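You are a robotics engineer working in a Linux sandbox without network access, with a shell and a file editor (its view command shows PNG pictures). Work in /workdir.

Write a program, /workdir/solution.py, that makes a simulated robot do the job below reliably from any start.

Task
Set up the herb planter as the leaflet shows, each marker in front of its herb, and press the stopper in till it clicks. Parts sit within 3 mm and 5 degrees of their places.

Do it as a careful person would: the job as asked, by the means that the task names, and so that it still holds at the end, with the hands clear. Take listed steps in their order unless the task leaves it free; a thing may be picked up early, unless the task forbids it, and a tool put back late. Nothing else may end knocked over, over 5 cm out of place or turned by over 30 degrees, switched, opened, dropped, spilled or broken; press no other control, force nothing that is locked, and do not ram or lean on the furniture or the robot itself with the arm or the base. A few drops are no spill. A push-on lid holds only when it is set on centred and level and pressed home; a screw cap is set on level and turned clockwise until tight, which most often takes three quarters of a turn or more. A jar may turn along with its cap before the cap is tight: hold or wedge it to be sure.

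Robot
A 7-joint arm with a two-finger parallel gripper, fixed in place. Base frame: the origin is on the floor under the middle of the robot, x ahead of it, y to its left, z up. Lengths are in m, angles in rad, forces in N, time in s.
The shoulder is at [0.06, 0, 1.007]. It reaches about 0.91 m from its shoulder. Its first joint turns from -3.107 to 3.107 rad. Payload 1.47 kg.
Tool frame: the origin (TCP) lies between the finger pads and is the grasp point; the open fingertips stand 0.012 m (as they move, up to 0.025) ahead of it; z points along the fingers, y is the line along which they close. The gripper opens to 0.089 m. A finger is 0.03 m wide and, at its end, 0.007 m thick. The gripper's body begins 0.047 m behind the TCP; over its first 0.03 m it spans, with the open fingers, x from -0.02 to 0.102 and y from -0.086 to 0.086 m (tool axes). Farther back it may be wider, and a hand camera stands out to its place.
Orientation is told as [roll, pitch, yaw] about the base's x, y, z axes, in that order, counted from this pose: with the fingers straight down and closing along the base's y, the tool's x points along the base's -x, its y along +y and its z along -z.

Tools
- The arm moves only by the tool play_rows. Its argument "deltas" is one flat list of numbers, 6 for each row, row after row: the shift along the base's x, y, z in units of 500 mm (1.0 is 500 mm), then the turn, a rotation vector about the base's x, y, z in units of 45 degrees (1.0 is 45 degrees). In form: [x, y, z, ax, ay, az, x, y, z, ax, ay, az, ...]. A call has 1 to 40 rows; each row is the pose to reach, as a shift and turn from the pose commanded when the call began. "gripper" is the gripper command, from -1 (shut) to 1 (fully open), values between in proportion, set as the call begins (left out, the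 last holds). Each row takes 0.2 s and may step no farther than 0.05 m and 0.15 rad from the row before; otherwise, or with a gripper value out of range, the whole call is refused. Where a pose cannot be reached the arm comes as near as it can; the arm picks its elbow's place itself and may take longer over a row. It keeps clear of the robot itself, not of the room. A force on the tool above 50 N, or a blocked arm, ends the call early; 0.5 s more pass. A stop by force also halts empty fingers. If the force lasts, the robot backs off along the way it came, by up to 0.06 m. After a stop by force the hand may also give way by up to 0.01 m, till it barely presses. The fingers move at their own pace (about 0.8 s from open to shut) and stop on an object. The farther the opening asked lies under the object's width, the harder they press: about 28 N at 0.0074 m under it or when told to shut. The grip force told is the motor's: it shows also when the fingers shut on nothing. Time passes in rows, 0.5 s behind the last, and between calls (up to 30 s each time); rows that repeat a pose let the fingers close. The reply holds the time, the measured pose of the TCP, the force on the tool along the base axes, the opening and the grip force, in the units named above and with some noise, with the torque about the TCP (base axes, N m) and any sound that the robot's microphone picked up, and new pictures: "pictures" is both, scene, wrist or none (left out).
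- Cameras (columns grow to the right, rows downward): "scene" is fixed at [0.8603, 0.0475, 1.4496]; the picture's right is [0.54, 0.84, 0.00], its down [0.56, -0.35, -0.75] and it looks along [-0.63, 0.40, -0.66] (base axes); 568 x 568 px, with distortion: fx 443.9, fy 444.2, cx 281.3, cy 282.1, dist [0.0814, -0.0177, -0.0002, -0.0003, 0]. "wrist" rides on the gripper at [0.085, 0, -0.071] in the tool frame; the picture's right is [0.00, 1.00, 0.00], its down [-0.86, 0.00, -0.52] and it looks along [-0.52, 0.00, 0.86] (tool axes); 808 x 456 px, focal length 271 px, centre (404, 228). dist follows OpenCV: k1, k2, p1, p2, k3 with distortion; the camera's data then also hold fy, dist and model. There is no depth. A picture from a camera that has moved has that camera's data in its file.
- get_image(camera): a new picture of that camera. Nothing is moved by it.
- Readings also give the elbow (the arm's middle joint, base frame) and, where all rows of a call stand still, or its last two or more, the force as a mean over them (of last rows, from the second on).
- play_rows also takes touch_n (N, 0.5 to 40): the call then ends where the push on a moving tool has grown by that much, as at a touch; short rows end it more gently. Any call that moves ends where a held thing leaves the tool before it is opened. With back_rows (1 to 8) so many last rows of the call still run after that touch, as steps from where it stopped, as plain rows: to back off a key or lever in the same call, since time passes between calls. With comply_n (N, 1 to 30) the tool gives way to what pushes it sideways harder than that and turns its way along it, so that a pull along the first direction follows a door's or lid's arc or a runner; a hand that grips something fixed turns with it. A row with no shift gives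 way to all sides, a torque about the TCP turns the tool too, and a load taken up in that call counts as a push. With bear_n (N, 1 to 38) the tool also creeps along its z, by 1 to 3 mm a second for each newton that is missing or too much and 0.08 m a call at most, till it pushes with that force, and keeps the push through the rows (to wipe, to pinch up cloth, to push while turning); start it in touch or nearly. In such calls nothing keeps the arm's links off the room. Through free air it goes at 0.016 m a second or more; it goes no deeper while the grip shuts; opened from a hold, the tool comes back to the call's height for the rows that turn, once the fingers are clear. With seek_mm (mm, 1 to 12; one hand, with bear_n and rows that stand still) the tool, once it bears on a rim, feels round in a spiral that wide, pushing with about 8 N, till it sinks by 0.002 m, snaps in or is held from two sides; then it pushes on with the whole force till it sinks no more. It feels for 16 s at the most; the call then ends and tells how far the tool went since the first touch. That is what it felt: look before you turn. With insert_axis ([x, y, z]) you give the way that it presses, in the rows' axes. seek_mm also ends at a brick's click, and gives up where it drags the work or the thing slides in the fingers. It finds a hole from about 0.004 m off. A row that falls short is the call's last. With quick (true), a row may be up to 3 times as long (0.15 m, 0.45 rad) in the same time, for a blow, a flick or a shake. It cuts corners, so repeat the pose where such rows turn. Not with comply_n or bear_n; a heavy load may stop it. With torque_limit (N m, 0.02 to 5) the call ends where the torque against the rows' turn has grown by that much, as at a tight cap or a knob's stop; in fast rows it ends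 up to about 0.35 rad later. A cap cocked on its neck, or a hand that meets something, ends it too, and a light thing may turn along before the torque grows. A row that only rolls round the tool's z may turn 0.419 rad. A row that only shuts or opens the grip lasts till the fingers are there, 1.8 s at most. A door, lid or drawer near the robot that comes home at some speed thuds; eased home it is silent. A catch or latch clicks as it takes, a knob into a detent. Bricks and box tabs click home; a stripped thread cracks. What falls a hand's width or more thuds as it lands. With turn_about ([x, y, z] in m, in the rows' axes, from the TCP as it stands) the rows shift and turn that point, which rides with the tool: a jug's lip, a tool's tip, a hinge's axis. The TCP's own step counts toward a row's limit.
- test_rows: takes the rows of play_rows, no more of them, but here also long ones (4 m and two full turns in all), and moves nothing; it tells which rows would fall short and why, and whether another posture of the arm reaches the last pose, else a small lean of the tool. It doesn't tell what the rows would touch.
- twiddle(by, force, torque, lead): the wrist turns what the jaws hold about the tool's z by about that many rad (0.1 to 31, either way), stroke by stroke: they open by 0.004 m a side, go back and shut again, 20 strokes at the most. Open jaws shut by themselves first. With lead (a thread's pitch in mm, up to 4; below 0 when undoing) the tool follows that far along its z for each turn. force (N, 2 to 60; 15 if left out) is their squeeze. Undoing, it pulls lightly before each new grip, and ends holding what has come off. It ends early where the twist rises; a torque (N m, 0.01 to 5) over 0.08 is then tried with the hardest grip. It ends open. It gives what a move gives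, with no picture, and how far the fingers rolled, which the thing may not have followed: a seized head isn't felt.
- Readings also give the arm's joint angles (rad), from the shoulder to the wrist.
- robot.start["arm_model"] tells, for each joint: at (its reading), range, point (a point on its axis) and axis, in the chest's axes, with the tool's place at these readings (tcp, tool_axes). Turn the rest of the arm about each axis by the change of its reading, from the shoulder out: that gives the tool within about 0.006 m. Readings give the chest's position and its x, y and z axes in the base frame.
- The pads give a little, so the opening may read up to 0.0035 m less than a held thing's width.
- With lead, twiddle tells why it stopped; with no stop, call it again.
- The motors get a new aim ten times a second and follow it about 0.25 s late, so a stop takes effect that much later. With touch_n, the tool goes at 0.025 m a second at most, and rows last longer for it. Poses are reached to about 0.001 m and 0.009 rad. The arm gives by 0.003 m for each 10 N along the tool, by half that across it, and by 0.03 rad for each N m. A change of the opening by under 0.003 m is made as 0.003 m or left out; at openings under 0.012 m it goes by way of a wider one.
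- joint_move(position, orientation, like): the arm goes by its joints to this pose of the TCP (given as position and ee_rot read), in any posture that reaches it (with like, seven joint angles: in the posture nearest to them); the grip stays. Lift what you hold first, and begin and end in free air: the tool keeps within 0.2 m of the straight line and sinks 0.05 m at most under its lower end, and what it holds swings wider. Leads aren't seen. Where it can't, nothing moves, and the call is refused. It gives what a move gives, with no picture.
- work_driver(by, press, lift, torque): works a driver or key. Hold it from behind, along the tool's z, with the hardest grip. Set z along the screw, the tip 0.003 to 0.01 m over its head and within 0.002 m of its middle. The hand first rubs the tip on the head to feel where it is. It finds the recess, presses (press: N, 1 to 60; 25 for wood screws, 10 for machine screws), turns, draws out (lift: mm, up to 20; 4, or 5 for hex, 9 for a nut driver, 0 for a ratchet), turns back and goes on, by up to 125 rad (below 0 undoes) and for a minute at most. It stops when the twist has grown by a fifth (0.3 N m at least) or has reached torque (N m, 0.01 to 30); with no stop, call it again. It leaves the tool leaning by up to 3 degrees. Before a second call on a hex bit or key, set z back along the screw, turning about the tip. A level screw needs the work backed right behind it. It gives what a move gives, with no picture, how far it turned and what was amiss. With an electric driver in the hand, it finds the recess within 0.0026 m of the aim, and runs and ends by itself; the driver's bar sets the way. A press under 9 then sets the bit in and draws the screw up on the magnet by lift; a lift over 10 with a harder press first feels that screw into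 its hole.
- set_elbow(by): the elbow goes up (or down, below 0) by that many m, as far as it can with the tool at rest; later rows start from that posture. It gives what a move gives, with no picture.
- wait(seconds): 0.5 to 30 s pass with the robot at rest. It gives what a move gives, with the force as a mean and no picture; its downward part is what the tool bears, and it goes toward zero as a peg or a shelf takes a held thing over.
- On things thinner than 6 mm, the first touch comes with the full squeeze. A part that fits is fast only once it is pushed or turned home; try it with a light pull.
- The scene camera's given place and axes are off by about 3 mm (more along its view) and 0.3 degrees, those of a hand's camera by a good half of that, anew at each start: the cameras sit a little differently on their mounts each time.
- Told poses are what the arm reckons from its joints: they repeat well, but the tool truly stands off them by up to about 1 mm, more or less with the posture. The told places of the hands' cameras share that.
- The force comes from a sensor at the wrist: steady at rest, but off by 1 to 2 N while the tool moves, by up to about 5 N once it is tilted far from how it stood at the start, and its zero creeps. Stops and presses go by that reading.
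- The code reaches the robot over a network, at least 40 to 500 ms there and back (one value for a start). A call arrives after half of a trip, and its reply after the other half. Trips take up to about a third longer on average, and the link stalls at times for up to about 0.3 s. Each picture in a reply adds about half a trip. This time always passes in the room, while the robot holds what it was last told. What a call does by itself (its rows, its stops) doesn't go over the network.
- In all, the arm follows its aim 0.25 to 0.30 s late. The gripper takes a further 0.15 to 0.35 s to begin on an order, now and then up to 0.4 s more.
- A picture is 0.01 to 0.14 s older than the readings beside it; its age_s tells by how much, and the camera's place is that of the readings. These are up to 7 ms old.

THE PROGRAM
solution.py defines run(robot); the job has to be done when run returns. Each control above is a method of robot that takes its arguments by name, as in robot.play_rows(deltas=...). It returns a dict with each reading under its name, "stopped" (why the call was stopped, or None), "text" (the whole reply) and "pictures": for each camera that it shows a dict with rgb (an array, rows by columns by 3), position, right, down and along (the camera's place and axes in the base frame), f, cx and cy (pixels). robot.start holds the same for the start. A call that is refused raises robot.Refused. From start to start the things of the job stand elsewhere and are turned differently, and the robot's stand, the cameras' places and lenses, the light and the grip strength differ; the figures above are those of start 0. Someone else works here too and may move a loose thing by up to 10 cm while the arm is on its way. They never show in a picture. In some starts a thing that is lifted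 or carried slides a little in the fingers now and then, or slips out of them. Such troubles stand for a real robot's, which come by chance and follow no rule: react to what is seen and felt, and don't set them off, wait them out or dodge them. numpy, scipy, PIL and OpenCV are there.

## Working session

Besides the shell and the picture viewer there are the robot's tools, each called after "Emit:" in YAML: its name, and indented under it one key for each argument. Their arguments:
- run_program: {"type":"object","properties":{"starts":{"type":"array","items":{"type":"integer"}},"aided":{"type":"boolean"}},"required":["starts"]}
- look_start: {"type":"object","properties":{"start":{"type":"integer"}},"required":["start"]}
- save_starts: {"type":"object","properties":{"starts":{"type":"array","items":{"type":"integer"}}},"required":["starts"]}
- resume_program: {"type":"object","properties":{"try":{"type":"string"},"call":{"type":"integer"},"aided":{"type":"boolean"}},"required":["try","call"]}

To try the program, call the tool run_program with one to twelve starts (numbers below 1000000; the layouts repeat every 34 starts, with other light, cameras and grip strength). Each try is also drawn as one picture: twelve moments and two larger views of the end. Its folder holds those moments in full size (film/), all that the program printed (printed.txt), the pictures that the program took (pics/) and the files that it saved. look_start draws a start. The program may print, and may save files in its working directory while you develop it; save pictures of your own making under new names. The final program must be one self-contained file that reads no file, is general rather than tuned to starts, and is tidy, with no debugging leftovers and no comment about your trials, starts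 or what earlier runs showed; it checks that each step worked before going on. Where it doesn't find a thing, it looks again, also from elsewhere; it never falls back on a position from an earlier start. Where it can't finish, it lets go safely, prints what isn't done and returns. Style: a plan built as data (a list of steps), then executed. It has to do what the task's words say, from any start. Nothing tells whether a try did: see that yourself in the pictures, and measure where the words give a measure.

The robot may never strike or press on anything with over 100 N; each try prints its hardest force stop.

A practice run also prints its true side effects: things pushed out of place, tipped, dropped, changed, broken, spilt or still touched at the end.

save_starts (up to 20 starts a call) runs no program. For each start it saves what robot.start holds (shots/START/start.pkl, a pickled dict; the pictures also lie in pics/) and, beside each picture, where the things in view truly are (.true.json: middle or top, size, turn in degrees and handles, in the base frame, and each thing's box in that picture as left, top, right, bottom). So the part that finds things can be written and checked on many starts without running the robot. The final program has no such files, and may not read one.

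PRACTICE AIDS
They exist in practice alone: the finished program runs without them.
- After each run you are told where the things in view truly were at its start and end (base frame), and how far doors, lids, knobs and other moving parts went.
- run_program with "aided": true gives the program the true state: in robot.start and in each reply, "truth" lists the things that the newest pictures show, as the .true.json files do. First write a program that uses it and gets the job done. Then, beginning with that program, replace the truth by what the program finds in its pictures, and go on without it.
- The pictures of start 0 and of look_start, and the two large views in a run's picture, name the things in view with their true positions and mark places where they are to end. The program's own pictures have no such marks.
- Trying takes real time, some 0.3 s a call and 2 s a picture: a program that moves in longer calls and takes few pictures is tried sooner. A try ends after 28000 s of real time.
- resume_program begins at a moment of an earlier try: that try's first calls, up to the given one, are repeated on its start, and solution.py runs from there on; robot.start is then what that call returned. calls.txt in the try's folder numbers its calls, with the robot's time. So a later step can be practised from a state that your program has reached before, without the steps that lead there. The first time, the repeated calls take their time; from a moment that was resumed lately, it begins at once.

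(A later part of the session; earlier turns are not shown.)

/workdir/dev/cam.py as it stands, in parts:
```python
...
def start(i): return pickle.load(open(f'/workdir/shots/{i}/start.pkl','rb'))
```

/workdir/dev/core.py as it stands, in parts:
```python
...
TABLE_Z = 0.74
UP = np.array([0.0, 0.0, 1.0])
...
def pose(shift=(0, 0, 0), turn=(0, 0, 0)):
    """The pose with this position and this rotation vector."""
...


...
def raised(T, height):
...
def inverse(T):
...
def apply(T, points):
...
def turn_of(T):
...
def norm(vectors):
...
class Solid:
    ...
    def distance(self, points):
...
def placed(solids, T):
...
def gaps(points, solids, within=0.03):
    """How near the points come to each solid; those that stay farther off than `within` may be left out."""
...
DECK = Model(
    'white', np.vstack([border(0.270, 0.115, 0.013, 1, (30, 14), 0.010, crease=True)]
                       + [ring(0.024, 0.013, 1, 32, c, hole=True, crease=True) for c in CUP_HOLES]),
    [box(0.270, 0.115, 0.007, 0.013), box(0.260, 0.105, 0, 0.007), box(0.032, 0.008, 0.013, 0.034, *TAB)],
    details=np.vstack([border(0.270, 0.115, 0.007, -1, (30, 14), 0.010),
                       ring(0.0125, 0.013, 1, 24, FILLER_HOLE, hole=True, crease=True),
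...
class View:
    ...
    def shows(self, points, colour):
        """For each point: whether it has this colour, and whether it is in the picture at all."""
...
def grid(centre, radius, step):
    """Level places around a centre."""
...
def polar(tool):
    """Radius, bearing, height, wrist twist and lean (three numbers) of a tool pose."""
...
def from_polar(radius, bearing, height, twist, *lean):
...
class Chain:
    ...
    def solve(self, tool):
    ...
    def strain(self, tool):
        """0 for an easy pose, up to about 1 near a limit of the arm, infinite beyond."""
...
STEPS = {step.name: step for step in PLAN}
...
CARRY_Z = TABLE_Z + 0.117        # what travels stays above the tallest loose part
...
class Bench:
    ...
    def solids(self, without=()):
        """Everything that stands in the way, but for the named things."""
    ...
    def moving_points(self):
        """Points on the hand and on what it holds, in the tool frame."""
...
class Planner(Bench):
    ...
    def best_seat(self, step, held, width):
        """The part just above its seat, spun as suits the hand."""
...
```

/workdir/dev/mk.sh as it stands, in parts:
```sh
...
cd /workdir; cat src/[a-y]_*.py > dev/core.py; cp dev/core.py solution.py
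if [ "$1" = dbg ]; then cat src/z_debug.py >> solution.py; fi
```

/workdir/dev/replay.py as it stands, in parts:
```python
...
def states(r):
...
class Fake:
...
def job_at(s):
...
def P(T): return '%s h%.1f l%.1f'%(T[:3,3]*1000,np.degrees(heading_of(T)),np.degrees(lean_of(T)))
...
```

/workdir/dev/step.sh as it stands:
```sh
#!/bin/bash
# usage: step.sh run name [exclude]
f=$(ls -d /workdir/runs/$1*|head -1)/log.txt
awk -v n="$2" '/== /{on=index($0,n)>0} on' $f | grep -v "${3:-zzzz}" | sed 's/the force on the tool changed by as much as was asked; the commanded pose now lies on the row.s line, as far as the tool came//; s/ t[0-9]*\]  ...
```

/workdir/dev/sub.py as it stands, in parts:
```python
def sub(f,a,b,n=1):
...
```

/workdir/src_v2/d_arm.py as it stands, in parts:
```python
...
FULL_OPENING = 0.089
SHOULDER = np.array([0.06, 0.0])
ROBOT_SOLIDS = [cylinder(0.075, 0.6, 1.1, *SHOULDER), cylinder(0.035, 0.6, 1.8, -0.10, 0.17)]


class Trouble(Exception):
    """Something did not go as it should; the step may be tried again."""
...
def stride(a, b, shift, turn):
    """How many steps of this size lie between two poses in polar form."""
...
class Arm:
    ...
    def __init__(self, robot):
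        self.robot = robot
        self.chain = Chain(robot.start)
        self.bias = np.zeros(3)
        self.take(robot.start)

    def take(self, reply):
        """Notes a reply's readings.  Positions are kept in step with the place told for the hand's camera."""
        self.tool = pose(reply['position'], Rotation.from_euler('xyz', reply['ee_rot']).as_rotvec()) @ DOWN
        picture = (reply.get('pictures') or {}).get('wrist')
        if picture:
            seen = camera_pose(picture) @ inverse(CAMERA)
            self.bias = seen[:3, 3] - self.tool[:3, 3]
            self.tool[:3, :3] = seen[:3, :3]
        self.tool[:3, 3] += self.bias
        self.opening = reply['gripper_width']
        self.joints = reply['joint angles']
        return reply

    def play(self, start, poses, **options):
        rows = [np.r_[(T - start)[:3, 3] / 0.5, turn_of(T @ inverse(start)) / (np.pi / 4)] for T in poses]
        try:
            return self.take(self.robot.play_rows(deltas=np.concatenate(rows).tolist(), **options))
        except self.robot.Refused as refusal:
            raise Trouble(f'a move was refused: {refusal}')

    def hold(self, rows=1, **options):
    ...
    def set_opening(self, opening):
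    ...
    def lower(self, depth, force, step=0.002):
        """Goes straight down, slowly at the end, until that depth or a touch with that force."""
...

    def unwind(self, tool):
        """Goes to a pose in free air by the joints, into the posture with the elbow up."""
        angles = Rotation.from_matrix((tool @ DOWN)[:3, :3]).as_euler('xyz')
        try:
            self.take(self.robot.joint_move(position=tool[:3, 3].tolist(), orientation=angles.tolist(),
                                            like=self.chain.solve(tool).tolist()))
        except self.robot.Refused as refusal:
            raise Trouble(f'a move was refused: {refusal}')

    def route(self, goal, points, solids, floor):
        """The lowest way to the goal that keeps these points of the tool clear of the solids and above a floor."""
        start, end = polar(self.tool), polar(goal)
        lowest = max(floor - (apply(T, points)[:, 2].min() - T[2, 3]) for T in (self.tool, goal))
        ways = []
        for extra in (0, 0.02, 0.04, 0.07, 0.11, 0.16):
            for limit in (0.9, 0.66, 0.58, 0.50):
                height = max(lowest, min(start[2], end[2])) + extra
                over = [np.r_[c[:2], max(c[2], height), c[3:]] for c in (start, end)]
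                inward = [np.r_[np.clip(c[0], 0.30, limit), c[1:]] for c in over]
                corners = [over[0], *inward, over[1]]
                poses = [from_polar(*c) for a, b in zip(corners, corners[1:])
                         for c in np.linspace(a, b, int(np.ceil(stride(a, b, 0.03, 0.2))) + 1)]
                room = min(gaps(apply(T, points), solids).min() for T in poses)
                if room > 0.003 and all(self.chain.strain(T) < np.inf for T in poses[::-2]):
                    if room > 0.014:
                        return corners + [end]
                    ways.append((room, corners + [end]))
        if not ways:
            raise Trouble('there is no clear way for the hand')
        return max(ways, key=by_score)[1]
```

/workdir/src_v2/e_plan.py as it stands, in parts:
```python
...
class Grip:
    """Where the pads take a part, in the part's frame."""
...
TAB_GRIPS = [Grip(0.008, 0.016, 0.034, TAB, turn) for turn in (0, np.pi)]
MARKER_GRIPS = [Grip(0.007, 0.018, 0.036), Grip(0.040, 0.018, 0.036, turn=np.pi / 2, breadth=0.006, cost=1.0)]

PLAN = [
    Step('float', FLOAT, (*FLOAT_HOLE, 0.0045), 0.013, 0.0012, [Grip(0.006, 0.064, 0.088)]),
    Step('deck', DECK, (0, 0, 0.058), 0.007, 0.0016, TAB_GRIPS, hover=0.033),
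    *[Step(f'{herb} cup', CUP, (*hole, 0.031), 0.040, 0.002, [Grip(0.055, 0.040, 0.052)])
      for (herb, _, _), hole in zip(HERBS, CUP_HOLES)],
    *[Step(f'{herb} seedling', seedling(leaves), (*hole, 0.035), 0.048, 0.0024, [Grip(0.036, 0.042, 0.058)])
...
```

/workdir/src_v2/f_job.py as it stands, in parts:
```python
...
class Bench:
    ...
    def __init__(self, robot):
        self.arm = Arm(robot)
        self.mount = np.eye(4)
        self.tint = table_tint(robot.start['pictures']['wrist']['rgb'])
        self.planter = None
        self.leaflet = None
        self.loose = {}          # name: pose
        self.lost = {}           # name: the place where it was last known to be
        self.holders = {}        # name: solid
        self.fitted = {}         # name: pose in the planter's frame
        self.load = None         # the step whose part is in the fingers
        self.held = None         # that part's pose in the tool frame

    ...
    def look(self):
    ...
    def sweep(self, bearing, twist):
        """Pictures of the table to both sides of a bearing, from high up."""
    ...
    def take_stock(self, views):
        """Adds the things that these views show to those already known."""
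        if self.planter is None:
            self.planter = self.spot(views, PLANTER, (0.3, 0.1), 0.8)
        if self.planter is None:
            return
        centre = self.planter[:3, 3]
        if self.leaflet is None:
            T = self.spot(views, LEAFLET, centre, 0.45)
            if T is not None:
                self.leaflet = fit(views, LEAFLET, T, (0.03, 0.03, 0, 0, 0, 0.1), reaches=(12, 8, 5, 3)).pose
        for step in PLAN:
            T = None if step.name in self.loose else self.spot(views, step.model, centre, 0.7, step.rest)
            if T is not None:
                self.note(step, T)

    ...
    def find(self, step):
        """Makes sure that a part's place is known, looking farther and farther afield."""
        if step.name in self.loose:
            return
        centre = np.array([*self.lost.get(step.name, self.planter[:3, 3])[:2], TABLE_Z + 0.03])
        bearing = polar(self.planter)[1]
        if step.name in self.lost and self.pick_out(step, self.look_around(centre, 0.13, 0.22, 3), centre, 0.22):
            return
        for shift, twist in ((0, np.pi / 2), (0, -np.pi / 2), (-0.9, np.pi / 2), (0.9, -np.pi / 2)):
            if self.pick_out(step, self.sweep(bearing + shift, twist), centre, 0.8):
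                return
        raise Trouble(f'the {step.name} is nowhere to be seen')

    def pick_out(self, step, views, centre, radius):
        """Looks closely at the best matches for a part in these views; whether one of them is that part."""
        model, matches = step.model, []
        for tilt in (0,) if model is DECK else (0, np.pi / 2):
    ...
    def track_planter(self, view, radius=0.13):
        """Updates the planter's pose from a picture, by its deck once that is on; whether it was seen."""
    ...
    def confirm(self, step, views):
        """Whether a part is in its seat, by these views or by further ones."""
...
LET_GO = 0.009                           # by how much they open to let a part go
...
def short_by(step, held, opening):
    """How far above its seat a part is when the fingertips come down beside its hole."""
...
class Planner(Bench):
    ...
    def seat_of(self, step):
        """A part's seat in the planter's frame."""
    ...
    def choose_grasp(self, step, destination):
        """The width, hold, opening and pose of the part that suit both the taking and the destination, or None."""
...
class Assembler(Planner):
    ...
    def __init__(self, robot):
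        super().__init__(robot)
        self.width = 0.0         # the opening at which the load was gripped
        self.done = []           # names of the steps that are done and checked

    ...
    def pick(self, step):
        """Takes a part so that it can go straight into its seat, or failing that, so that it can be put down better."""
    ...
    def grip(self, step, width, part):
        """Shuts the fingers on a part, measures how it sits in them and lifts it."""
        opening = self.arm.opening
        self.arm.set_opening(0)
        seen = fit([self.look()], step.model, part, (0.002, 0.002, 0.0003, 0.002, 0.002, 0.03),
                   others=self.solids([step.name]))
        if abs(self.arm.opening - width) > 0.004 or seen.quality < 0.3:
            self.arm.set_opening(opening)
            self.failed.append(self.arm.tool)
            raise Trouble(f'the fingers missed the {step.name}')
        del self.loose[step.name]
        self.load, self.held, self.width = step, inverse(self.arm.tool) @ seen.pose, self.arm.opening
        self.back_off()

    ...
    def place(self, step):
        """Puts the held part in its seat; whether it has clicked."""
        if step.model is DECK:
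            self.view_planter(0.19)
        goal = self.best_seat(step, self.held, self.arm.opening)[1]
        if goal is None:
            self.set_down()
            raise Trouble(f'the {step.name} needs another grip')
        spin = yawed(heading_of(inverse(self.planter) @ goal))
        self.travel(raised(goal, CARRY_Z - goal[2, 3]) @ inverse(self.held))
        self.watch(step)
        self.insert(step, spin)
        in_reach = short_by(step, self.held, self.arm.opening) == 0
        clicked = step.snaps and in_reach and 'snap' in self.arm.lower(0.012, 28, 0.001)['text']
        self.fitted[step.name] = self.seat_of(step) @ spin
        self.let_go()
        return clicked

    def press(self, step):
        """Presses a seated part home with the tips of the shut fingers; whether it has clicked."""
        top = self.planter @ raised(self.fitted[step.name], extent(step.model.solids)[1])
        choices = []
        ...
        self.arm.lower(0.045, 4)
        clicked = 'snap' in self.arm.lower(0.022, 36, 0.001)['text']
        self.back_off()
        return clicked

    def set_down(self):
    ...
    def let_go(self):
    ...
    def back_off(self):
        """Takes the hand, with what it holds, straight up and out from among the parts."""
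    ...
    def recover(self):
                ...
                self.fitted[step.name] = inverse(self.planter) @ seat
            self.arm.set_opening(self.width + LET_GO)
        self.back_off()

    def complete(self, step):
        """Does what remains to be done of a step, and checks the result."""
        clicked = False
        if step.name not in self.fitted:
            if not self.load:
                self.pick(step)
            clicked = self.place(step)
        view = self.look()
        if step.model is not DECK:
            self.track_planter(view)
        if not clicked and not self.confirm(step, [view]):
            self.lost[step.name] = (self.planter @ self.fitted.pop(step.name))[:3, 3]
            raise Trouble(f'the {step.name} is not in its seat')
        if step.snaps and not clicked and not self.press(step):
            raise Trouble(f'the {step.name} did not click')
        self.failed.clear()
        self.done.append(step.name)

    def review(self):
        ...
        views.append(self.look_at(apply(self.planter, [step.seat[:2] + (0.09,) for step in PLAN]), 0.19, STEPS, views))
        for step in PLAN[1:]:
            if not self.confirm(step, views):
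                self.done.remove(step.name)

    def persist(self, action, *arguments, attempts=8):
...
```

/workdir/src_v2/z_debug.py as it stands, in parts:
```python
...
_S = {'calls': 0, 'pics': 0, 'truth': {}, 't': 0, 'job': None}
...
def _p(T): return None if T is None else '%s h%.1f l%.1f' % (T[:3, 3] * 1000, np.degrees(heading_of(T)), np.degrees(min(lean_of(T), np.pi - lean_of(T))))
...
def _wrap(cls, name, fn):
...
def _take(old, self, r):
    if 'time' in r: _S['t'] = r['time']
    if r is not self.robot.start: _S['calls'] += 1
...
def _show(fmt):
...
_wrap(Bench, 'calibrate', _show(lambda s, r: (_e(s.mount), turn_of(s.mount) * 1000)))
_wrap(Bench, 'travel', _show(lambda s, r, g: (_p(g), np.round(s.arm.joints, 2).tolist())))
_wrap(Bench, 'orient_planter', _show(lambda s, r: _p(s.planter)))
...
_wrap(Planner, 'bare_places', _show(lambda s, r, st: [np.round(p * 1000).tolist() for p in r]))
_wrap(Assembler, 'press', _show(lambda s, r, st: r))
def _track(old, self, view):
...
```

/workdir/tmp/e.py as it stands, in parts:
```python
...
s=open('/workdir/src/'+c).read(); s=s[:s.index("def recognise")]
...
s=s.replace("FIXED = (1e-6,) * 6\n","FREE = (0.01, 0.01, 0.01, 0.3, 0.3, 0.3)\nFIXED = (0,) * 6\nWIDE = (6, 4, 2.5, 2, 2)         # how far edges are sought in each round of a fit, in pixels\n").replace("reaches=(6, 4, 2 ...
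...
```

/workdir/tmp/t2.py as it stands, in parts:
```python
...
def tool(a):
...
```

View /workdir/runs/017_start102/film.png

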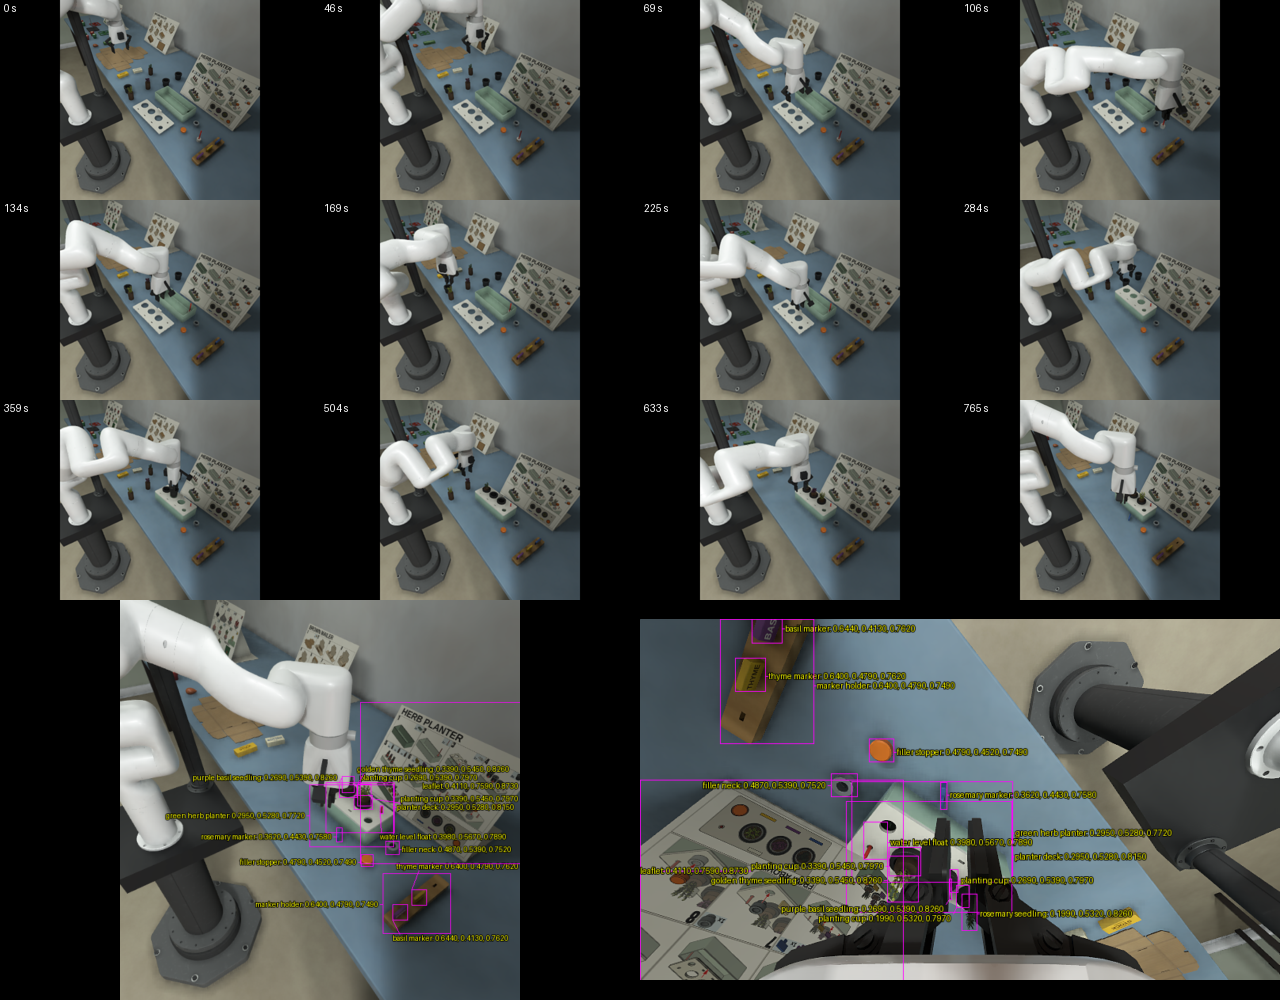

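```bash
cd /workdir && W=200 dev/step.sh 017_start102 "float" | head -120
```

```text
[c28 p14] == float
[c28 p14] choose_grasp ('float', 0.006, 0.026, '[568.2 480.2 831.4] h165.0 l12.0', [0.7, 0.76, 0.83, 1.02, -0.0, 0.21, 0.0], '[ 2.7 0. 91.4] r[ -0. -168. -0.]') 4.8s
[c29 p14] set_opening (0.026000000000000002, 0.026) 2.7s
[c30 p14] travel ('[568.2 480.2 884.8] h165.0 l12.0', [0.39, 0.98, 0.82, 1.06, -0.88, 1.31, 1.41]) 2.2s
[c31 p15] fit float 1 q0.96 n76 [568.3 480.8 740. ] h165.2 d [ 2.7 -0.7 0. ] r[0. 0. 0.2] TRUE d[ 1.7 0.2 -0.5] yaw -30.0 tilt 0
[c31 p15] fit float 1 q0.96 n76 [568.3 480.8 740. ] h165.2 d [ 2.7 -0.7 0. ] r[0. 0. 0.2] TRUE d[ 1.7 0.2 -0.5] yaw -30.0 tilt 0
[c33 p15] lower ('15.6', 4, '[565.2 481.7 869.2] h165.1 l12.1', [-0.1, -0.1, 0.0]) 1.3s
[c34 p16] fit float 1 q0.95 n76 [568.7 480.9 740. ] h165.3 d [-0.4 -0.2 0. ] r[0. 0. 0.1] TRUE d[ 1.3 0.1 -0.5] yaw -30.0 tilt 0
[c34 p16] fit float 1 q0.95 n76 [568.7 480.9 740. ] h165.3 d [-0.4 -0.2 0. ] r[0. 0. 0.1] TRUE d[ 1.3 0.1 -0.5] yaw -30.0 tilt 0
[c36 p16] lower ('38.1', 4, '[566.3 481.8 830.7] h165.1 l12.1', [-0.4, -0.3, 0.2]) 1.2s
[c37 p16] set_opening (0, 0.006) 1.6s
[c38 p17] fit float 1 q0.97 n38 [568.3 480.6 740. ] h165.3 d [0.3 0.4 0. ] r[-0. -0. -0.] TRUE d[1.7 0.4 0.5] yaw -30.0 tilt 0
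[c41 p17] travel ('[396.7 563.3 948.7] h-100.6 l12.1', [0.21, 0.92, 1.27, 1.41, -0.89, 1.22, 0.08]) 6.1s
[c42 p18] fit float 1 q0.97 n38 [397.9 565.8 856.5] h-100.2 l0.1 d [-0. -0. -0.] r[-0. 0. -0.] TRUE d[ 1.1 0.3 -0. ] yaw 64.0 tilt 0
[c42 p18] fit planter 1 q0.99 n72 [293.4 527.4 740. ] h4.6 d [-0.5 0. 0. ] r[0. 0. 0.1] TRUE d[ 1.6 0.6 -0.5] yaw 5.0 tilt 0
[c42 p18] fit planter 1 q0.99 n72 [293.4 527.4 740. ] h4.6 d [-0.5 0. 0. ] r[0. 0. 0.1] TRUE d[ 1.6 0.6 -0.5] yaw 5.0 tilt 0
[c44 p19] fit float 1 q0.88 n31 [396.2 566. 761.5] h-100.7 d [-0. 0. -0.] r[0. 0. 0.] TRUE d[0.7 0. 0. ] yaw 64.0 tilt 0
[c44 p19] fit planter 1 q0.89 n58 [293.8 527.7 740. ] h4.6 d [0.4 0.3 0. ] r[0. 0. 0.] TRUE d[ 1.2 0.3 -0.5] yaw 5.0 tilt 0
[c44 p19] fit planter 1 q0.89 n58 [293.8 527.7 740. ] h4.6 d [0.4 0.3 0. ] r[0. 0. 0.] TRUE d[ 1.2 0.3 -0.5] yaw 5.0 tilt 0
[c46 p20] fit float 1 q1.00 n32 [397.9 566.1 761.5] h-100.2 d [-0. -0. -0.] r[-0. 0. -0.] TRUE d[ 0.1 -0. 0. ] yaw 64.0 tilt 0
[c46 p20] fit planter 1 q0.91 n58 [294.1 527.5 740. ] h4.6 d [ 0.3 -0.3 0. ] r[0. 0. 0.] TRUE d[ 0.9 0.5 -0.5] yaw 5.0 tilt 0
[c46 p20] fit planter 1 q0.91 n58 [294.1 527.5 740. ] h4.6 d [ 0.3 -0.3 0. ] r[0. 0. 0.] TRUE d[ 0.9 0.5 -0.5] yaw 5.0 tilt 0
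[c46 p20] line_up [-0.2 0.4 17. ] r[-0. 0. 0.2] 6.8s
[c47 p20] lower ('19.0', 5, '[396.7 563.8 836.2] h-100.4 l12.2', [-0.1, -0.2, 2.5]) 1.9s
[c48 p20] set_opening (0.015, 0.0148) 1.0s
[c50 p21] fit planter 1 q0.99 n55 [293.4 527.6 740. ] h4.6 d [-0.7 0.2 0. ] r[0. 0. 0.] TRUE d[ 1.6 0.4 -0.5] yaw 5.0 tilt 0
[c50 p21] fit planter 1 q0.99 n55 [293.4 527.6 740. ] h4.6 d [-0.7 0.2 0. ] r[0. 0. 0.] TRUE d[ 1.6 0.4 -0.5] yaw 5.0 tilt 0
[c50 p21] fit float 1 q1.00 n57 [396.9 566.4 744. ] h-100.4 l0.2 d [-0.4 0.2 -0.5] r[-0.1 0. -0. ] TRUE d[1. 0.7 0.5] yaw 65.0 tilt 0
[c50 p21] inspect ('float', True, 1, '[-0.4 0.2 -0.5] r[-0.1 0. -0. ]') 0.1s
```

```bash
cd /workdir && W=200 dev/step.sh 017_start102 "deck" | head -120
```

```text
[c50 p21] == deck
[c50 p21] choose_grasp ('deck', 0.008, 0.028, '[291.2 417. 780.9] h-173.7 l0.0', [0.48, 1.06, 0.78, 0.96, 0.0, -0.0, 0.0], '[10. 50. 40.9] r[-180. 0. 0.]') 0.6s
[c51 p21] set_opening (0.028, 0.0279) 1.1s
[c52 p21] travel ('[291.2 417. 882.1] h-173.7 l0.0', [-0.18, 0.5, 1.36, 2.11, -0.58, 1.01, 1.38]) 2.3s
[c53 p22] fit deck 1 q0.99 n202 [286.6 365.9 740. ] h6.3 d [-0.1 -0.2 0. ] r[0. 0. 0.] TRUE d[1.4 0.1 0. ] yaw 6.0 tilt 0
[c53 p22] fit deck 1 q0.99 n202 [286.6 365.9 740. ] h6.3 d [-0.1 -0.2 0. ] r[0. 0. 0.] TRUE d[1.4 0.1 0. ] yaw 6.0 tilt 0
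[c55 p22] lower ('71.4', 4, '[291. 416.7 810.4] h-173.5 l0.1', [-0.3, -0.1, 0.0]) 2.1s
[c56 p23] fit deck 1 q0.99 n168 [286.7 365.8 740. ] h6.3 d [ 0. -0.1 0. ] r[0. 0. 0.] TRUE d[1.3 0.2 0. ] yaw 6.0 tilt 0
[c56 p23] fit deck 1 q0.99 n168 [286.7 365.8 740. ] h6.3 d [ 0. -0.1 0. ] r[0. 0. 0.] TRUE d[1.3 0.2 0. ] yaw 6.0 tilt 0
[c58 p23] lower ('29.6', 4, '[290.9 416.8 781.4] h-173.5 l0.1', [-0.2, -0.2, 0.1]) 1.3s
[c59 p23] set_opening (0, 0.0081) 1.2s
[c60 p24] fit deck 1 q1.00 n129 [286.7 365.9 739.8] h6.4 l0.1 d [ 0.1 0. -0.2] r[-0. 0.1 0.1] TRUE d[1.2 0.1 0.2] yaw 7.0 tilt 0
[c61 p24] stop: stopped in row 12: the held thing left the tool [] F [0.2, -0.3, 0.0] w 0.0 [291.3 416.1 814.1] h-173.6 l0.2
[c61 p24] TROUBLE a move was stopped: stopped in row 12: the held thing left the tool ['pick', 'grip', 'back_off', 'rise']
[c63 p24] set_opening (0.017099999999999997, 0.0168) 0.9s
[c64 p24] == deck
[c65 p24] travel ('[352.2 430. 960. ] h145.8 l0.0', [-0.08, 0.4, 1.21, 1.84, -0.4, 1.18, 1.85]) 2.0s
[c68 p25] travel ('[157.2 300. 960. ] h-48.0 l0.0', [-0.61, 1.1, 2.19, 2.48, -0.81, 1.52, -0.3]) 5.2s
[c70 p26] travel ('[222.2 495. 960. ] h-138.1 l0.0', [0.14, 0.53, 1.34, 1.82, -0.54, 1.25, 0.91]) 2.9s
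[c71 p27] search deck 3 ['0.97 [290. 367.4 740. ] h5.4 l0.0', '0.49 [239.5 383.7 740. ] h-172.8 l0.0'] 3.3s
[c71 p27] search deck 3 ['0.35 [309.3 631. 811. ] h-27.0 l0.0'] 1.9s
[c72 p27] travel ('[297.3 339.8 883. ] h-124.9 l0.0', [-0.67, 0.61, 1.72, 2.33, -0.71, 1.04, 0.53]) 5.4s
[c74 p28] travel ('[102.3 404.8 883. ] h-96.0 l0.0', [-0.22, 0.55, 1.76, 2.37, -0.66, 1.0, 0.51]) 1.7s
[c76 p29] travel ('[196.6 267.1 883. ] h2.9 l0.0', [-0.76, 1.23, 2.01, 2.65, -1.03, 1.47, -1.25]) 3.8s
[c77 p30] search deck 3 ['0.35 [295.3 355.8 716. ] h3.6 l0.0'] 2.0s
[c77 p30] search deck 3 ['0.47 [295.3 364.8 724. ] h5.4 l0.0'] 1.7s
[c77 p30] search deck 3 ['0.84 [286.1 366.2 732. ] h7.2 l0.0'] 1.3s
[c77 p30] search deck 3 ['0.88 [286.3 367.8 740. ] h5.4 l0.0'] 1.5s
[c77 p30] search deck 3 ['0.80 [289.1 366.2 748. ] h5.4 l0.0'] 1.7s
[c77 p30] search deck 3 ['0.49 [295.1 369.2 756. ] h7.2 l0.0'] 1.8s
[c77 p30] search deck 3 ['0.40 [363. 388.1 764. ] h12.6 l0.0'] 1.5s
[c77 p30] fit deck 3 q0.97 n711 [287.5 366.1 739.9] h6.2 l0.1 d [ 1. -1.9 -0.1] r[-0.1 0.1 0.8] TRUE d[ 0.5 -0.1 0.1] yaw 6.0 tilt 0
[c77 p30] fit deck 3 q0.97 n711 [287.5 366.1 739.9] h6.2 l0.1 d [ 1.3 -0.3 7.9] r[-0.1 0.1 -1. ] TRUE d[ 0.5 -0.1 0.1] yaw 6.0 tilt 0
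[c77 p30] fit deck 3 q0.97 n711 [287.5 366.1 739.9] h6.2 l0.1 d [-1.6 0. -8.1] r[-0.1 0.1 0.8] TRUE d[ 0.5 -0.1 0.1] yaw 6.0 tilt 0
[c77 p30] fit deck 3 q0.16 n634 [295.6 369.2 755. ] h8.1 l7.2 d [ 0.5 -0.1 -1. ] r[-6.4 -3.2 1. ] TRUE d[ -6.4 -5. -14.9] yaw 6.0 tilt 0
[c77 p30] fit deck 3 q0.97 n711 [287.5 366.1 739.9] h6.2 l0.1 d [-7.7 2. 15.9] r[-0.1 0.1 0.8] TRUE d[ 0.5 -0.1 0.1] yaw 6.0 tilt 0
[c77 p30] fit deck 3 q0.19 n438 [364.6 387.1 768.3] h11.0 l3.9 d [ 1.4 -1.3 4.3] r[-2.8 -2.7 -1.6] TRUE d[-75.6 -21.7 -28.3] yaw 6.0 tilt 0
[c77 p30] fit deck 3 q0.31 n724 [289.3 361.4 728.5] h5.6 l1.7 d [-5.7 6. 12.5] r[-0.1 1.7 2. ] TRUE d[-1.8 4.5 11.5] yaw 6.0 tilt 0
[c77 p30] pick_out ('deck', True, '[287.5 366.1 739.9] h6.2 l0.0') 36.4s
[c77 p30] choose_grasp ('deck', 0.008, 0.028, '[292. 416.9 780.8] h-173.8 l0.0', [0.48, 1.06, 0.78, 0.95, 0.0, -0.0, 0.0], '[10. 50. 40.9] r[-180. 0. 0.]') 0.6s
[c78 p30] set_opening (0.028, 0.0279) 8.9s
[c80 p30] travel ('[292. 416.9 882.1] h-173.8 l0.0', [-0.18, 0.46, 1.34, 2.12, -0.55, 0.99, 1.35]) 6.5s
[c81 p31] fit deck 1 q0.99 n205 [287.3 366.1 739.9] h6.2 d [-0.2 0. 0. ] r[ 0. 0. -0.] TRUE d[ 0.7 -0.1 0.1] yaw 6.0 tilt 0
[c81 p31] fit deck 1 q0.99 n205 [287.3 366.1 739.9] h6.2 d [-0.2 0. 0. ] r[ 0. 0. -0.] TRUE d[ 0.7 -0.1 0.1] yaw 6.0 tilt 0
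[c83 p31] lower ('71.3', 4, '[291.3 416.7 810.3] h-173.6 l0.2', [-0.3, 0.2, -0.1]) 2.6s
[c84 p32] fit deck 1 q0.99 n168 [287.7 365.9 739.9] h6.2 d [ 0.4 -0.2 0. ] r[0. 0. 0.] TRUE d[0.3 0.1 0.1] yaw 6.0 tilt 0
[c84 p32] fit deck 1 q0.99 n168 [287.7 365.9 739.9] h6.2 d [ 0.4 -0.2 0. ] r[0. 0. 0.] TRUE d[0.3 0.1 0.1] yaw 6.0 tilt 0
[c86 p32] lower ('29.4', 4, '[291.7 417.2 781.4] h-173.9 l0.3', [-0.6, -0.1, 0.1]) 1.8s
[c87 p32] set_opening (0, 0.0081) 1.5s
[c88 p33] fit deck 1 q0.99 n130 [287.2 366.4 740.1] h6.0 l0.1 d [-0.5 0.5 0.1] r[-0. 0. -0.3] TRUE d[ 0.8 0.6 -0.1] yaw 6.0 tilt 0
[c90 p33] travel ('[423.8 462.4 930. ] h-128.2 l0.3', [0.06, 0.79, 1.21, 1.54, -0.75, 1.33, 0.44]) 6.4s
[c91 p34] fit planter 1 q0.86 n84 [294.1 527.7 740. ] h4.6 d [ 0.7 -0. 0. ] r[0. 0. 0.] TRUE d[ 0.9 0.3 -0.5] yaw 5.0 tilt 0
[c91 p34] fit planter 1 q0.87 n84 [294.1 527.6 740. ] h4.6 d [ 0.7 -0. 0. ] r[0. 0. 0.] TRUE d[ 0.9 0.4 -0.5] yaw 5.0 tilt 0
[c92 p34] travel ('[300.1 578.6 898.9] h-175.3 l0.2', [0.54, 0.82, 0.97, 1.38, -0.69, 1.28, 1.46]) 6.5s
[c93 p35] fit deck 1 q0.99 n131 [294.5 527.9 856.8] h5.1 l0.1 d [-0. 0.1 -0.2] r[ 0.1 0. -0. ] TRUE d[0.5 0.1 0.2] yaw 5.0 tilt 0
[c95 p36] fit deck 1 q0.99 n131 [294. 527.3 831.4] h4.6 l0.3 d [-0. 0.1 -0.2] r[ 0.1 0. -0. ] TRUE d[ 0.9 0.7 -0.4] yaw 5.0 tilt 0
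[c95 p36] line_up [-0.1 -0.5 33.6] r[-0.3 0.3 -0. ] 4.7s
[c96 p36] lower ('35.6', 5, '[300. 578.9 839.7] h-175.3 l0.3', [-0.8, -0.5, 2.7]) 4.3s
[c97 p36] set_opening (0.017099999999999997, 0.0175) 2.9s
[c99 p37] fit deck 1 q1.00 n165 [294. 528.3 797.8] h4.6 l0.1 d [-0. 0.7 -0.2] r[ 0. 0.1 -0.1] TRUE d[ 1. -0.3 0.2] yaw 5.0 tilt 0
[c99 p37] inspect ('deck', True, 1, '[0. 0. 0.] r[0. 0. 0.]') 0.1s
```

```bash
cd /workdir && cat > tmp/g1.py <<'E'
from replay import *
S=states('017_start102'); s=S[79]; j=job_at(s); step=STEPS['rosemary marker']
part=j.loose.pop('rosemary marker'); j.load=step; j.held=inverse(j.arm.tool)@part
j.arm.tool=raised(j.arm.tool,0.113)
cost,goal=j.best_seat(step,j.held,j.arm.opening); print(cost,P(goal))
g=raised(goal,CARRY_Z-goal[2,3])@inverse(j.held)
a,b=polar(j.arm.tool),polar(g); print(a,b)
for c in np.linspace(a,b,12):
    T=from_polar(*c); print(c, j.arm.chain.solve(T), j.arm.chain.strain(T), gaps(apply(T,j.moving_points()),j.solids()).min())
print(np.array(Fake().start['arm_model']['range']))
E
dev/py tmp/g1.py
```

```text
4.664053588439774 [202.91 480.93 798.83] h-175.5 l0.0
[ 0.78  0.74  0.9  -0.91  0.    0.84  0.  ] [0.5  1.31 0.9  1.23 0.   0.84 0.  ]
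[ 0.78  0.74  0.9  -0.91  0.    0.84  0.  ] [ 0.58  0.96  0.    1.01  0.94  0.93 -1.57] 0.0 0.03
[ 0.76  0.79  0.9  -0.71  0.    0.84  0.  ] [ 0.69  0.76  0.    1.37  1.07  0.67 -1.58] 0.006240474289985683 0.03
[ 0.73  0.85  0.9  -0.52  0.    0.84  0.  ] [ 0.8   0.62  0.    1.6   1.21  0.44 -1.58] 0.4270219642011184 0.03
[ 0.7   0.9   0.9  -0.32  0.    0.84  0.  ] [ 0.92  0.54  0.    1.74  1.37  0.22 -1.57] inf 0.03
[ 0.68  0.95  0.9  -0.13  0.    0.84  0.  ] [ 1.06  0.49  0.    1.81  1.6   0.02 -1.61] inf 0.03
[0.65 1.   0.9  0.07 0.   0.84 0.  ] [ 1.1   0.42  0.    2.12  0.5  -0.26 -0.37] inf 0.02999982120335376
[0.63 1.05 0.9  0.26 0.   0.84 0.  ] [ 0.99  0.33  0.    2.01 -1.74  0.15  1.88] inf 0.007596498837287715
[0.6  1.11 0.9  0.45 0.   0.84 0.  ] [ 1.13  0.25  0.    2.11 -1.58  0.35  1.92] 0.7735543048184971 -0.017640493008137557
[0.57 1.16 0.9  0.65 0.   0.84 0.  ] [ 1.26  0.2   0.    2.17 -1.43  0.54  1.97] 0.1567992395505885 -0.004663074265799925
[0.55 1.21 0.9  0.84 0.   0.84 0.  ] [ 1.4   0.18  0.    2.19 -1.28  0.73  2.03] 0.0 -0.0019428866427395955
[0.52 1.26 0.9  1.04 0.   0.84 0.  ] [ 1.52  0.18  0.    2.18 -1.14  0.91  2.11] 0.00017777487969773055 0.010931437725416139
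[0.5  1.31 0.9  1.23 0.   0.84 0.  ] [ 1.62  0.19  0.    2.15 -1.01  1.07  2.19] 0.025681972990977044 0.021883390831974305
[[-3.05  3.05]
 [-2.02  2.06]
 [-3.05  3.05]
 [-0.05  3.16]
 [-3.05  3.05]
 [-1.66  3.11]
 [-3.05  3.05]]
```

```bash
cd /workdir && grep -h "snap" runs/01[5-7]*/log.txt | cut -c1-220 | head; grep -rh "heard" runs/017_start105/calls.txt | head -3; head -c 600 runs/017_start105/calls.txt
```

```text
[c353 p119 t888]    stop: None ['heard: snap'] F [-7.4, -4.8, 24.3] w 0.032 [446.7 316.6 853.8] h151.5 l6.2
[c304 p103 t845]    stop: None ['heard: snap'] F [-6.9, -3.6, 20.9] w 0.032 [472.8 371.2 854.1] h113.9 l6.1
[c322 p107 t889]    stop: stopped in row 9: the force on the tool changed by as much as was asked; the commanded pose now lies on the row's line, as far along as the tool got ['heard: snap'] F [-0.6, 0.3, 0.9] w 0.0316 [
[c370 p126 t1034]    stop: stopped in row 10: the force on the tool changed by as much as was asked; the commanded pose now lies on the row's line, as far along as the tool got ['heard: snap'] F [-1.6, 0.4, 1.2] w 0.032 
[c290 p96 t750]    stop: stopped in row 9: the force on the tool changed by as much as was asked ['heard: snap'] F [-1.2, -0.5, 3.7] w 0.0315 [ 488.1 -130.1  855.2] h106.4 l6.1
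[c299 p95 t842]    stop: None ['heard: snap'] F [0.0, 0.0, -0.7] w 0.0 [ 462.2 -488.2  898.6] h157.3 l0.2
1 2.8 s joint_move
2 4.9 s play_rows
3 6.0 s play_rows
4 9.1 s play_rows
5 10.2 s play_rows
6 13.2 s play_rows
7 14.3 s play_rows
8 17.4 s play_rows
9 18.4 s play_rows
10 37.7 s play_rows
11 38.8 s play_rows
12 43.3 s play_rows
13 44.5 s play_rows
14 49.1 s play_rows
15 50.2 s play_rows
16 54.8 s play_rows
17 55.8 s play_rows
18 59.0 s play_rows
19 60.0 s play_rows
20 65.1 s play_rows
21 71.0 s play_rows
22 73.8 s play_rows
23 74.9 s play_rows
24 76.4 s play_rows
25 78.5 s play_rows
26 79.5 s play_rows
27 81.1 s play_rows
28 83.9 s play_rows
29 85.8 s play_rows
30 87.0 s play_rows
31 92.3 s pl
```

```bash
cd /workdir && cat > tmp/e1.py <<'E'
from sub import sub
sub('d_arm.py',"""        self.bias = np.zeros(3)
        self.take""","""        self.bias = np.zeros(3)
        self.clicked = False
        self.take""")
sub('d_arm.py',"""        self.joints = reply['joint angles']
""","""        self.elbow = reply['elbow'][2]
        self.clicked |= 'snap' in reply.get('text', '')
""")
sub('d_arm.py','''    def unwind(self, tool):''','''    def push(self, force):
        """Presses straight down, slowly, up to that force."""
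        self.play(self.tool, [raised(self.tool, -0.0012 * row) for row in range(1, 33)], touch_n=force)

    def lift_elbow(self):
        if self.elbow < LOW_ELBOW:
            self.call(self.robot.set_elbow, by=0.3)

    def unwind(self, tool):''')
sub('d_arm.py','''    def play(self, start, poses, **options):
        rows = [np.r_[(T - start)[:3, 3] / 0.5, turn_of(T @ inverse(start)) / (np.pi / 4)] for T in poses]
        try:
            return self.take(self.robot.play_rows(deltas=np.concatenate(rows).tolist(), **options))
        except self.robot.Refused as refusal:
            raise Trouble(f'a move was refused: {refusal}')
''','''    def call(self, control, **arguments):
        try:
            return self.take(control(**arguments))
        except self.robot.Refused as refusal:
            raise Trouble(f'a move was refused: {refusal}') from None

    def play(self, start, poses, **options):
        rows = [np.r_[(T - start)[:3, 3] / 0.5, turn_of(T @ inverse(start)) / (np.pi / 4)] for T in poses]
        return self.call(self.robot.play_rows, deltas=np.concatenate(rows).tolist(), **options)
''')
sub('d_arm.py','''        try:
            self.take(self.robot.joint_move(position=tool[:3, 3].tolist(), orientation=angles.tolist(),
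                                            like=self.chain.solve(tool).tolist()))
        except self.robot.Refused as refusal:
            raise Trouble(f'a move was refused: {refusal}')
''','''        self.call(self.robot.joint_move, position=tool[:3, 3].tolist(), orientation=angles.tolist(),
                  like=self.chain.solve(tool).tolist())
''')
sub('d_arm.py',"""SHOULDER = np.array([0.06, 0.0])
""","""SHOULDER = np.array([0.06, 0.0])
LOW_ELBOW = 1.15
""")
sub('d_arm.py','''        for extra in (0, 0.02, 0.04, 0.07, 0.11, 0.16):
            for limit in (0.9, 0.66, 0.58, 0.50):
                height = max(lowest, min(start[2], end[2])) + extra
                over = [np.r_[c[:2], max(c[2], height), c[3:]] for c in (start, end)]
                inward = [np.r_[np.clip(c[0], 0.30, limit), c[1:]] for c in over]
                corners = [over[0], *inward, over[1]]
                poses = [from_polar(*c) for a, b in zip(corners, corners[1:])
                         for c in np.linspace(a, b, int(np.ceil(stride(a, b, 0.03, 0.2))) + 1)]
                room = min(gaps(apply(T, points), solids).min() for T in poses)
                if room > 0.003 and all(self.chain.strain(T) < np.inf for T in poses[::-2]):
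                    if room > 0.014:
                        return corners + [end]
                    ways.append((room, corners + [end]))
''','''        for extra in (0, 0.02, 0.04, 0.07, 0.11, 0.16):
            for radius, lean in DETOURS:
                height = max(lowest, min(start[2], end[2])) + extra
                over = [np.r_[c[:2], max(c[2], height), c[3:]] for c in (start, end)]
                inward = [np.r_[np.clip(c[0], 0.30, radius), c[1:4], c[4:] * lean / max(norm(c[4:]), lean)]
                          for c in over]
                corners = [over[0], *inward, over[1]]
                poses = [from_polar(*c) for a, b in zip(corners, corners[1:])
                         for c in np.linspace(a, b, int(np.ceil(stride(a, b, 0.03, 0.2))) + 1)]
                room = min(gaps(apply(T, points), solids).min() for T in poses)
                if room > 0.003 and all(self.chain.strain(T) < np.inf for T in poses[:0:-2]):
                    if room > 0.014:
                        return corners + [end]
                    ways.append((room, corners + [end]))
''')
sub('d_arm.py',"""LOW_ELBOW = 1.15
""","""LOW_ELBOW = 1.15
DETOURS = [(0.9, 1.0), (0.66, 1.0), (0.58, 1.0), (0.50, 1.0), (0.58, 0.3)]    # greatest radius and lean on a way
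""")
sub('e_plan.py',"MARKER_GRIPS = [Grip(0.007, 0.018, 0.036), Grip(0.040, 0.018, 0.036, turn=np.pi / 2, breadth=0.006, cost=1.0)]",
"MARKER_GRIPS = [Grip(0.040, 0.018, 0.036, turn=np.pi / 2, breadth=0.006), Grip(0.007, 0.018, 0.036, cost=1.0)]")
# bare places from the survey
sub('f_job.py',"""        self.holders = {}        # name: solid
""","""        self.holders = {}        # name: solid
        self.overview = []       # the views of the first survey
        self.vacated = []        # the solids of the parts, as they stood before they were taken
""")
sub('f_job.py','''        """Adds the things that these views show to those already known."""
''','''        """Adds the things that these views show to those already known."""
        self.overview += views
''')
sub('f_job.py','''        bearing = polar(self.planter)[1]
        views, ranked = self.sweep(bearing, np.pi / 2), []
        for radius in (0.36, 0.42, 0.48, 0.54):
            for offset in np.linspace(-1, 1, 17):
                place = from_polar(radius, bearing + offset, TABLE_Z, 0)[:3, 3]
                disc = grid(place, step.model.size + 0.04, 0.01)
                bare = np.any([np.all(view.shows(disc, 'table'), 0) for view in views], 0).mean()
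                room = gaps(place[None] + 0.02 * UP, self.solids([step.name]), 0.2).min()
                if bare > 0.93:
                    ranked.append((10 * bare + 5 * room - 4 * abs(radius - 0.48), pose(place)))
''','''        bearing, ranked = polar(self.planter)[1], []
        for radius in (0.36, 0.42, 0.48, 0.54):
            for offset in np.linspace(-1, 1, 17):
                place = from_polar(radius, bearing + offset, TABLE_Z, 0)[:3, 3]
                disc = grid(place, min(step.model.size, 0.07) + 0.03, 0.01)
                bare = np.any([np.all(view.shows(disc, 'table'), 0) for view in self.overview]
                              + [solid.distance(disc) < 0.02 for solid in self.vacated], 0).mean()
                room = gaps(place[None] + 0.02 * UP, self.solids([step.name]), 0.2).min()
                if bare > 0.9 and room > 0.04:
                    ranked.append((10 * bare + 8 * room - 4 * abs(radius - 0.48), pose(place)))
''')
sub('f_job.py',"""        del self.loose[step.name]
        self.load,""","""        self.vacated += placed(step.model.solids, self.loose.pop(step.name))
        self.load,""")
sub('f_job.py','''        """Puts the held part in its seat; whether it has clicked."""''','''        """Puts the held part in its seat."""''')
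sub('f_job.py','''        in_reach = short_by(step, self.held, self.arm.opening) == 0
        clicked = step.snaps and in_reach and 'snap' in self.arm.lower(0.012, 28, 0.001)['text']
        self.fitted[step.name] = self.seat_of(step) @ spin
        self.let_go()
        return clicked
''','''        if step.snaps and short_by(step, self.held, self.arm.opening) == 0:
            self.arm.push(28)
        self.fitted[step.name] = self.seat_of(step) @ spin
        self.let_go()
''')
sub('f_job.py','''with the tips of the shut fingers; whether it has clicked."""''','''with the tips of the shut fingers."""''')
sub('f_job.py','''        clicked = 'snap' in self.arm.lower(0.022, 36, 0.001)['text']
        self.back_off()
        return clicked
''','''        self.arm.push(36)
        self.back_off()
''')
sub('f_job.py','''        clicked = False
        if step.name not in self.fitted:
            if not self.load:
                self.pick(step)
            clicked = self.place(step)
        view = self.look()
        if step.model is not DECK:
            self.track_planter(view)
        if not clicked and not self.confirm(step, [view]):
            self.lost[step.name] = (self.planter @ self.fitted.pop(step.name))[:3, 3]
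            raise Trouble(f'the {step.name} is not in its seat')
        if step.snaps and not clicked and not self.press(step):
            raise Trouble(f'the {step.name} did not click')
        self.failed.clear()
        self.done.append(step.name)
''','''        self.arm.lift_elbow()
        if step.name not in self.fitted:
            if not self.load:
                self.pick(step)
            self.arm.clicked = False
            self.place(step)
        view = self.look()
        if step.model is not DECK:
            self.track_planter(view)
        if not self.confirm(step, [view]):
            self.lost[step.name] = (self.planter @ self.fitted.pop(step.name))[:3, 3]
            raise Trouble(f'the {step.name} is not in its seat')
        if step.snaps and not self.arm.clicked:
            self.press(step)
            if not self.arm.clicked:
                raise Trouble(f'the {step.name} did not click')
        self.failed.clear()
        self.done.add(step.name)
''')
sub('f_job.py',"self.done = []           #","self.done = set()        #")
sub('f_job.py','''        for step in PLAN[1:]:
            if not self.confirm(step, views):
                self.done.remove(step.name)
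''','''        for step in PLAN:
            if not step.model.hollow and not self.confirm(step, views):
                self.done.discard(step.name)
''')
sub('f_job.py','''            self.arm.set_opening(self.width + LET_GO)
        self.back_off()
''','''            self.arm.set_opening(self.width + LET_GO)
        self.back_off()
        self.arm.lift_elbow()
''')
sub('z_debug.py',"np.round(s.arm.joints, 2).tolist()","_S['j']")
sub('z_debug.py',"    if 'time' in r:","    _S['j'] = np.round(r['joint angles'], 2).tolist(), r['elbow'][2]\n    if 'time' in r:")
sub('z_debug.py',"_wrap(Assembler, 'press', _show(lambda s, r, st: r))","""_wrap(Assembler, 'press', _show(lambda s, r, st: s.arm.clicked))
_wrap(Arm, 'push', _show(lambda s, r, f: (f, s.clicked, _p(s.tool))))
_wrap(Arm, 'lift_elbow', _show(lambda s, r: (_S['j'], _p(s.tool))))""")
E
dev/py tmp/e1.py && dev/mk.sh dbg && cat > tmp/g1.py <<'E'
from replay import *
import time
S=states('017_start102'); s=S[79]; j=job_at(s); step=STEPS['rosemary marker']
print(j.choose_grasp(step,j.best_seat))
part=j.loose.pop('rosemary marker'); j.load=step; j.held=inverse(j.arm.tool)@part
j.arm.tool=raised(j.arm.tool,0.113)
cost,goal=j.best_seat(step,j.held,j.arm.opening); print(cost,P(goal))
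g=raised(goal,CARRY_Z-goal[2,3])@inverse(j.held)
t=time.time();print(np.array(j.arm.route(g,j.moving_points(),j.solids(),CARRY_Z)),time.time()-t)
E
dev/py tmp/g1.py; grep -n "clicked\|snaps" src/f_job.py
```

```text
(0.007, array([[-0.67,  0.  ,  0.74, -0.02],
       [ 0.  ,  1.  ,  0.  ,  0.  ],
       [-0.74, -0.  , -0.67,  0.04],
       [ 0.  ,  0.  ,  0.  ,  1.  ]]), 0.027, array([[ 0.08,  1.  ,  0.  ,  0.64],
       [-1.  ,  0.08,  0.  ,  0.54],
       [ 0.  ,  0.  ,  1.  ,  0.74],
       [ 0.  ,  0.  ,  0.  ,  1.  ]]))
4.664053588439774 [202.91 480.93 798.83] h-175.5 l0.0
[[ 0.78  0.74  0.9  -0.91  0.    0.84  0.  ]
 [ 0.58  0.74  0.9  -0.91  0.    0.3   0.  ]
 [ 0.5   1.31  0.9   1.23  0.    0.3   0.  ]
 [ 0.5   1.31  0.9   1.23  0.    0.84  0.  ]
 [ 0.5   1.31  0.9   1.23  0.    0.84  0.  ]] 0.697580099105835
502:            if height < short + (0.0035 if step.snaps else 0.0025):
521:        if step.snaps and short_by(step, self.held, self.arm.opening) == 0:
593:            self.arm.clicked = False
601:        if step.snaps and not self.arm.clicked:
603:            if not self.arm.clicked:
```

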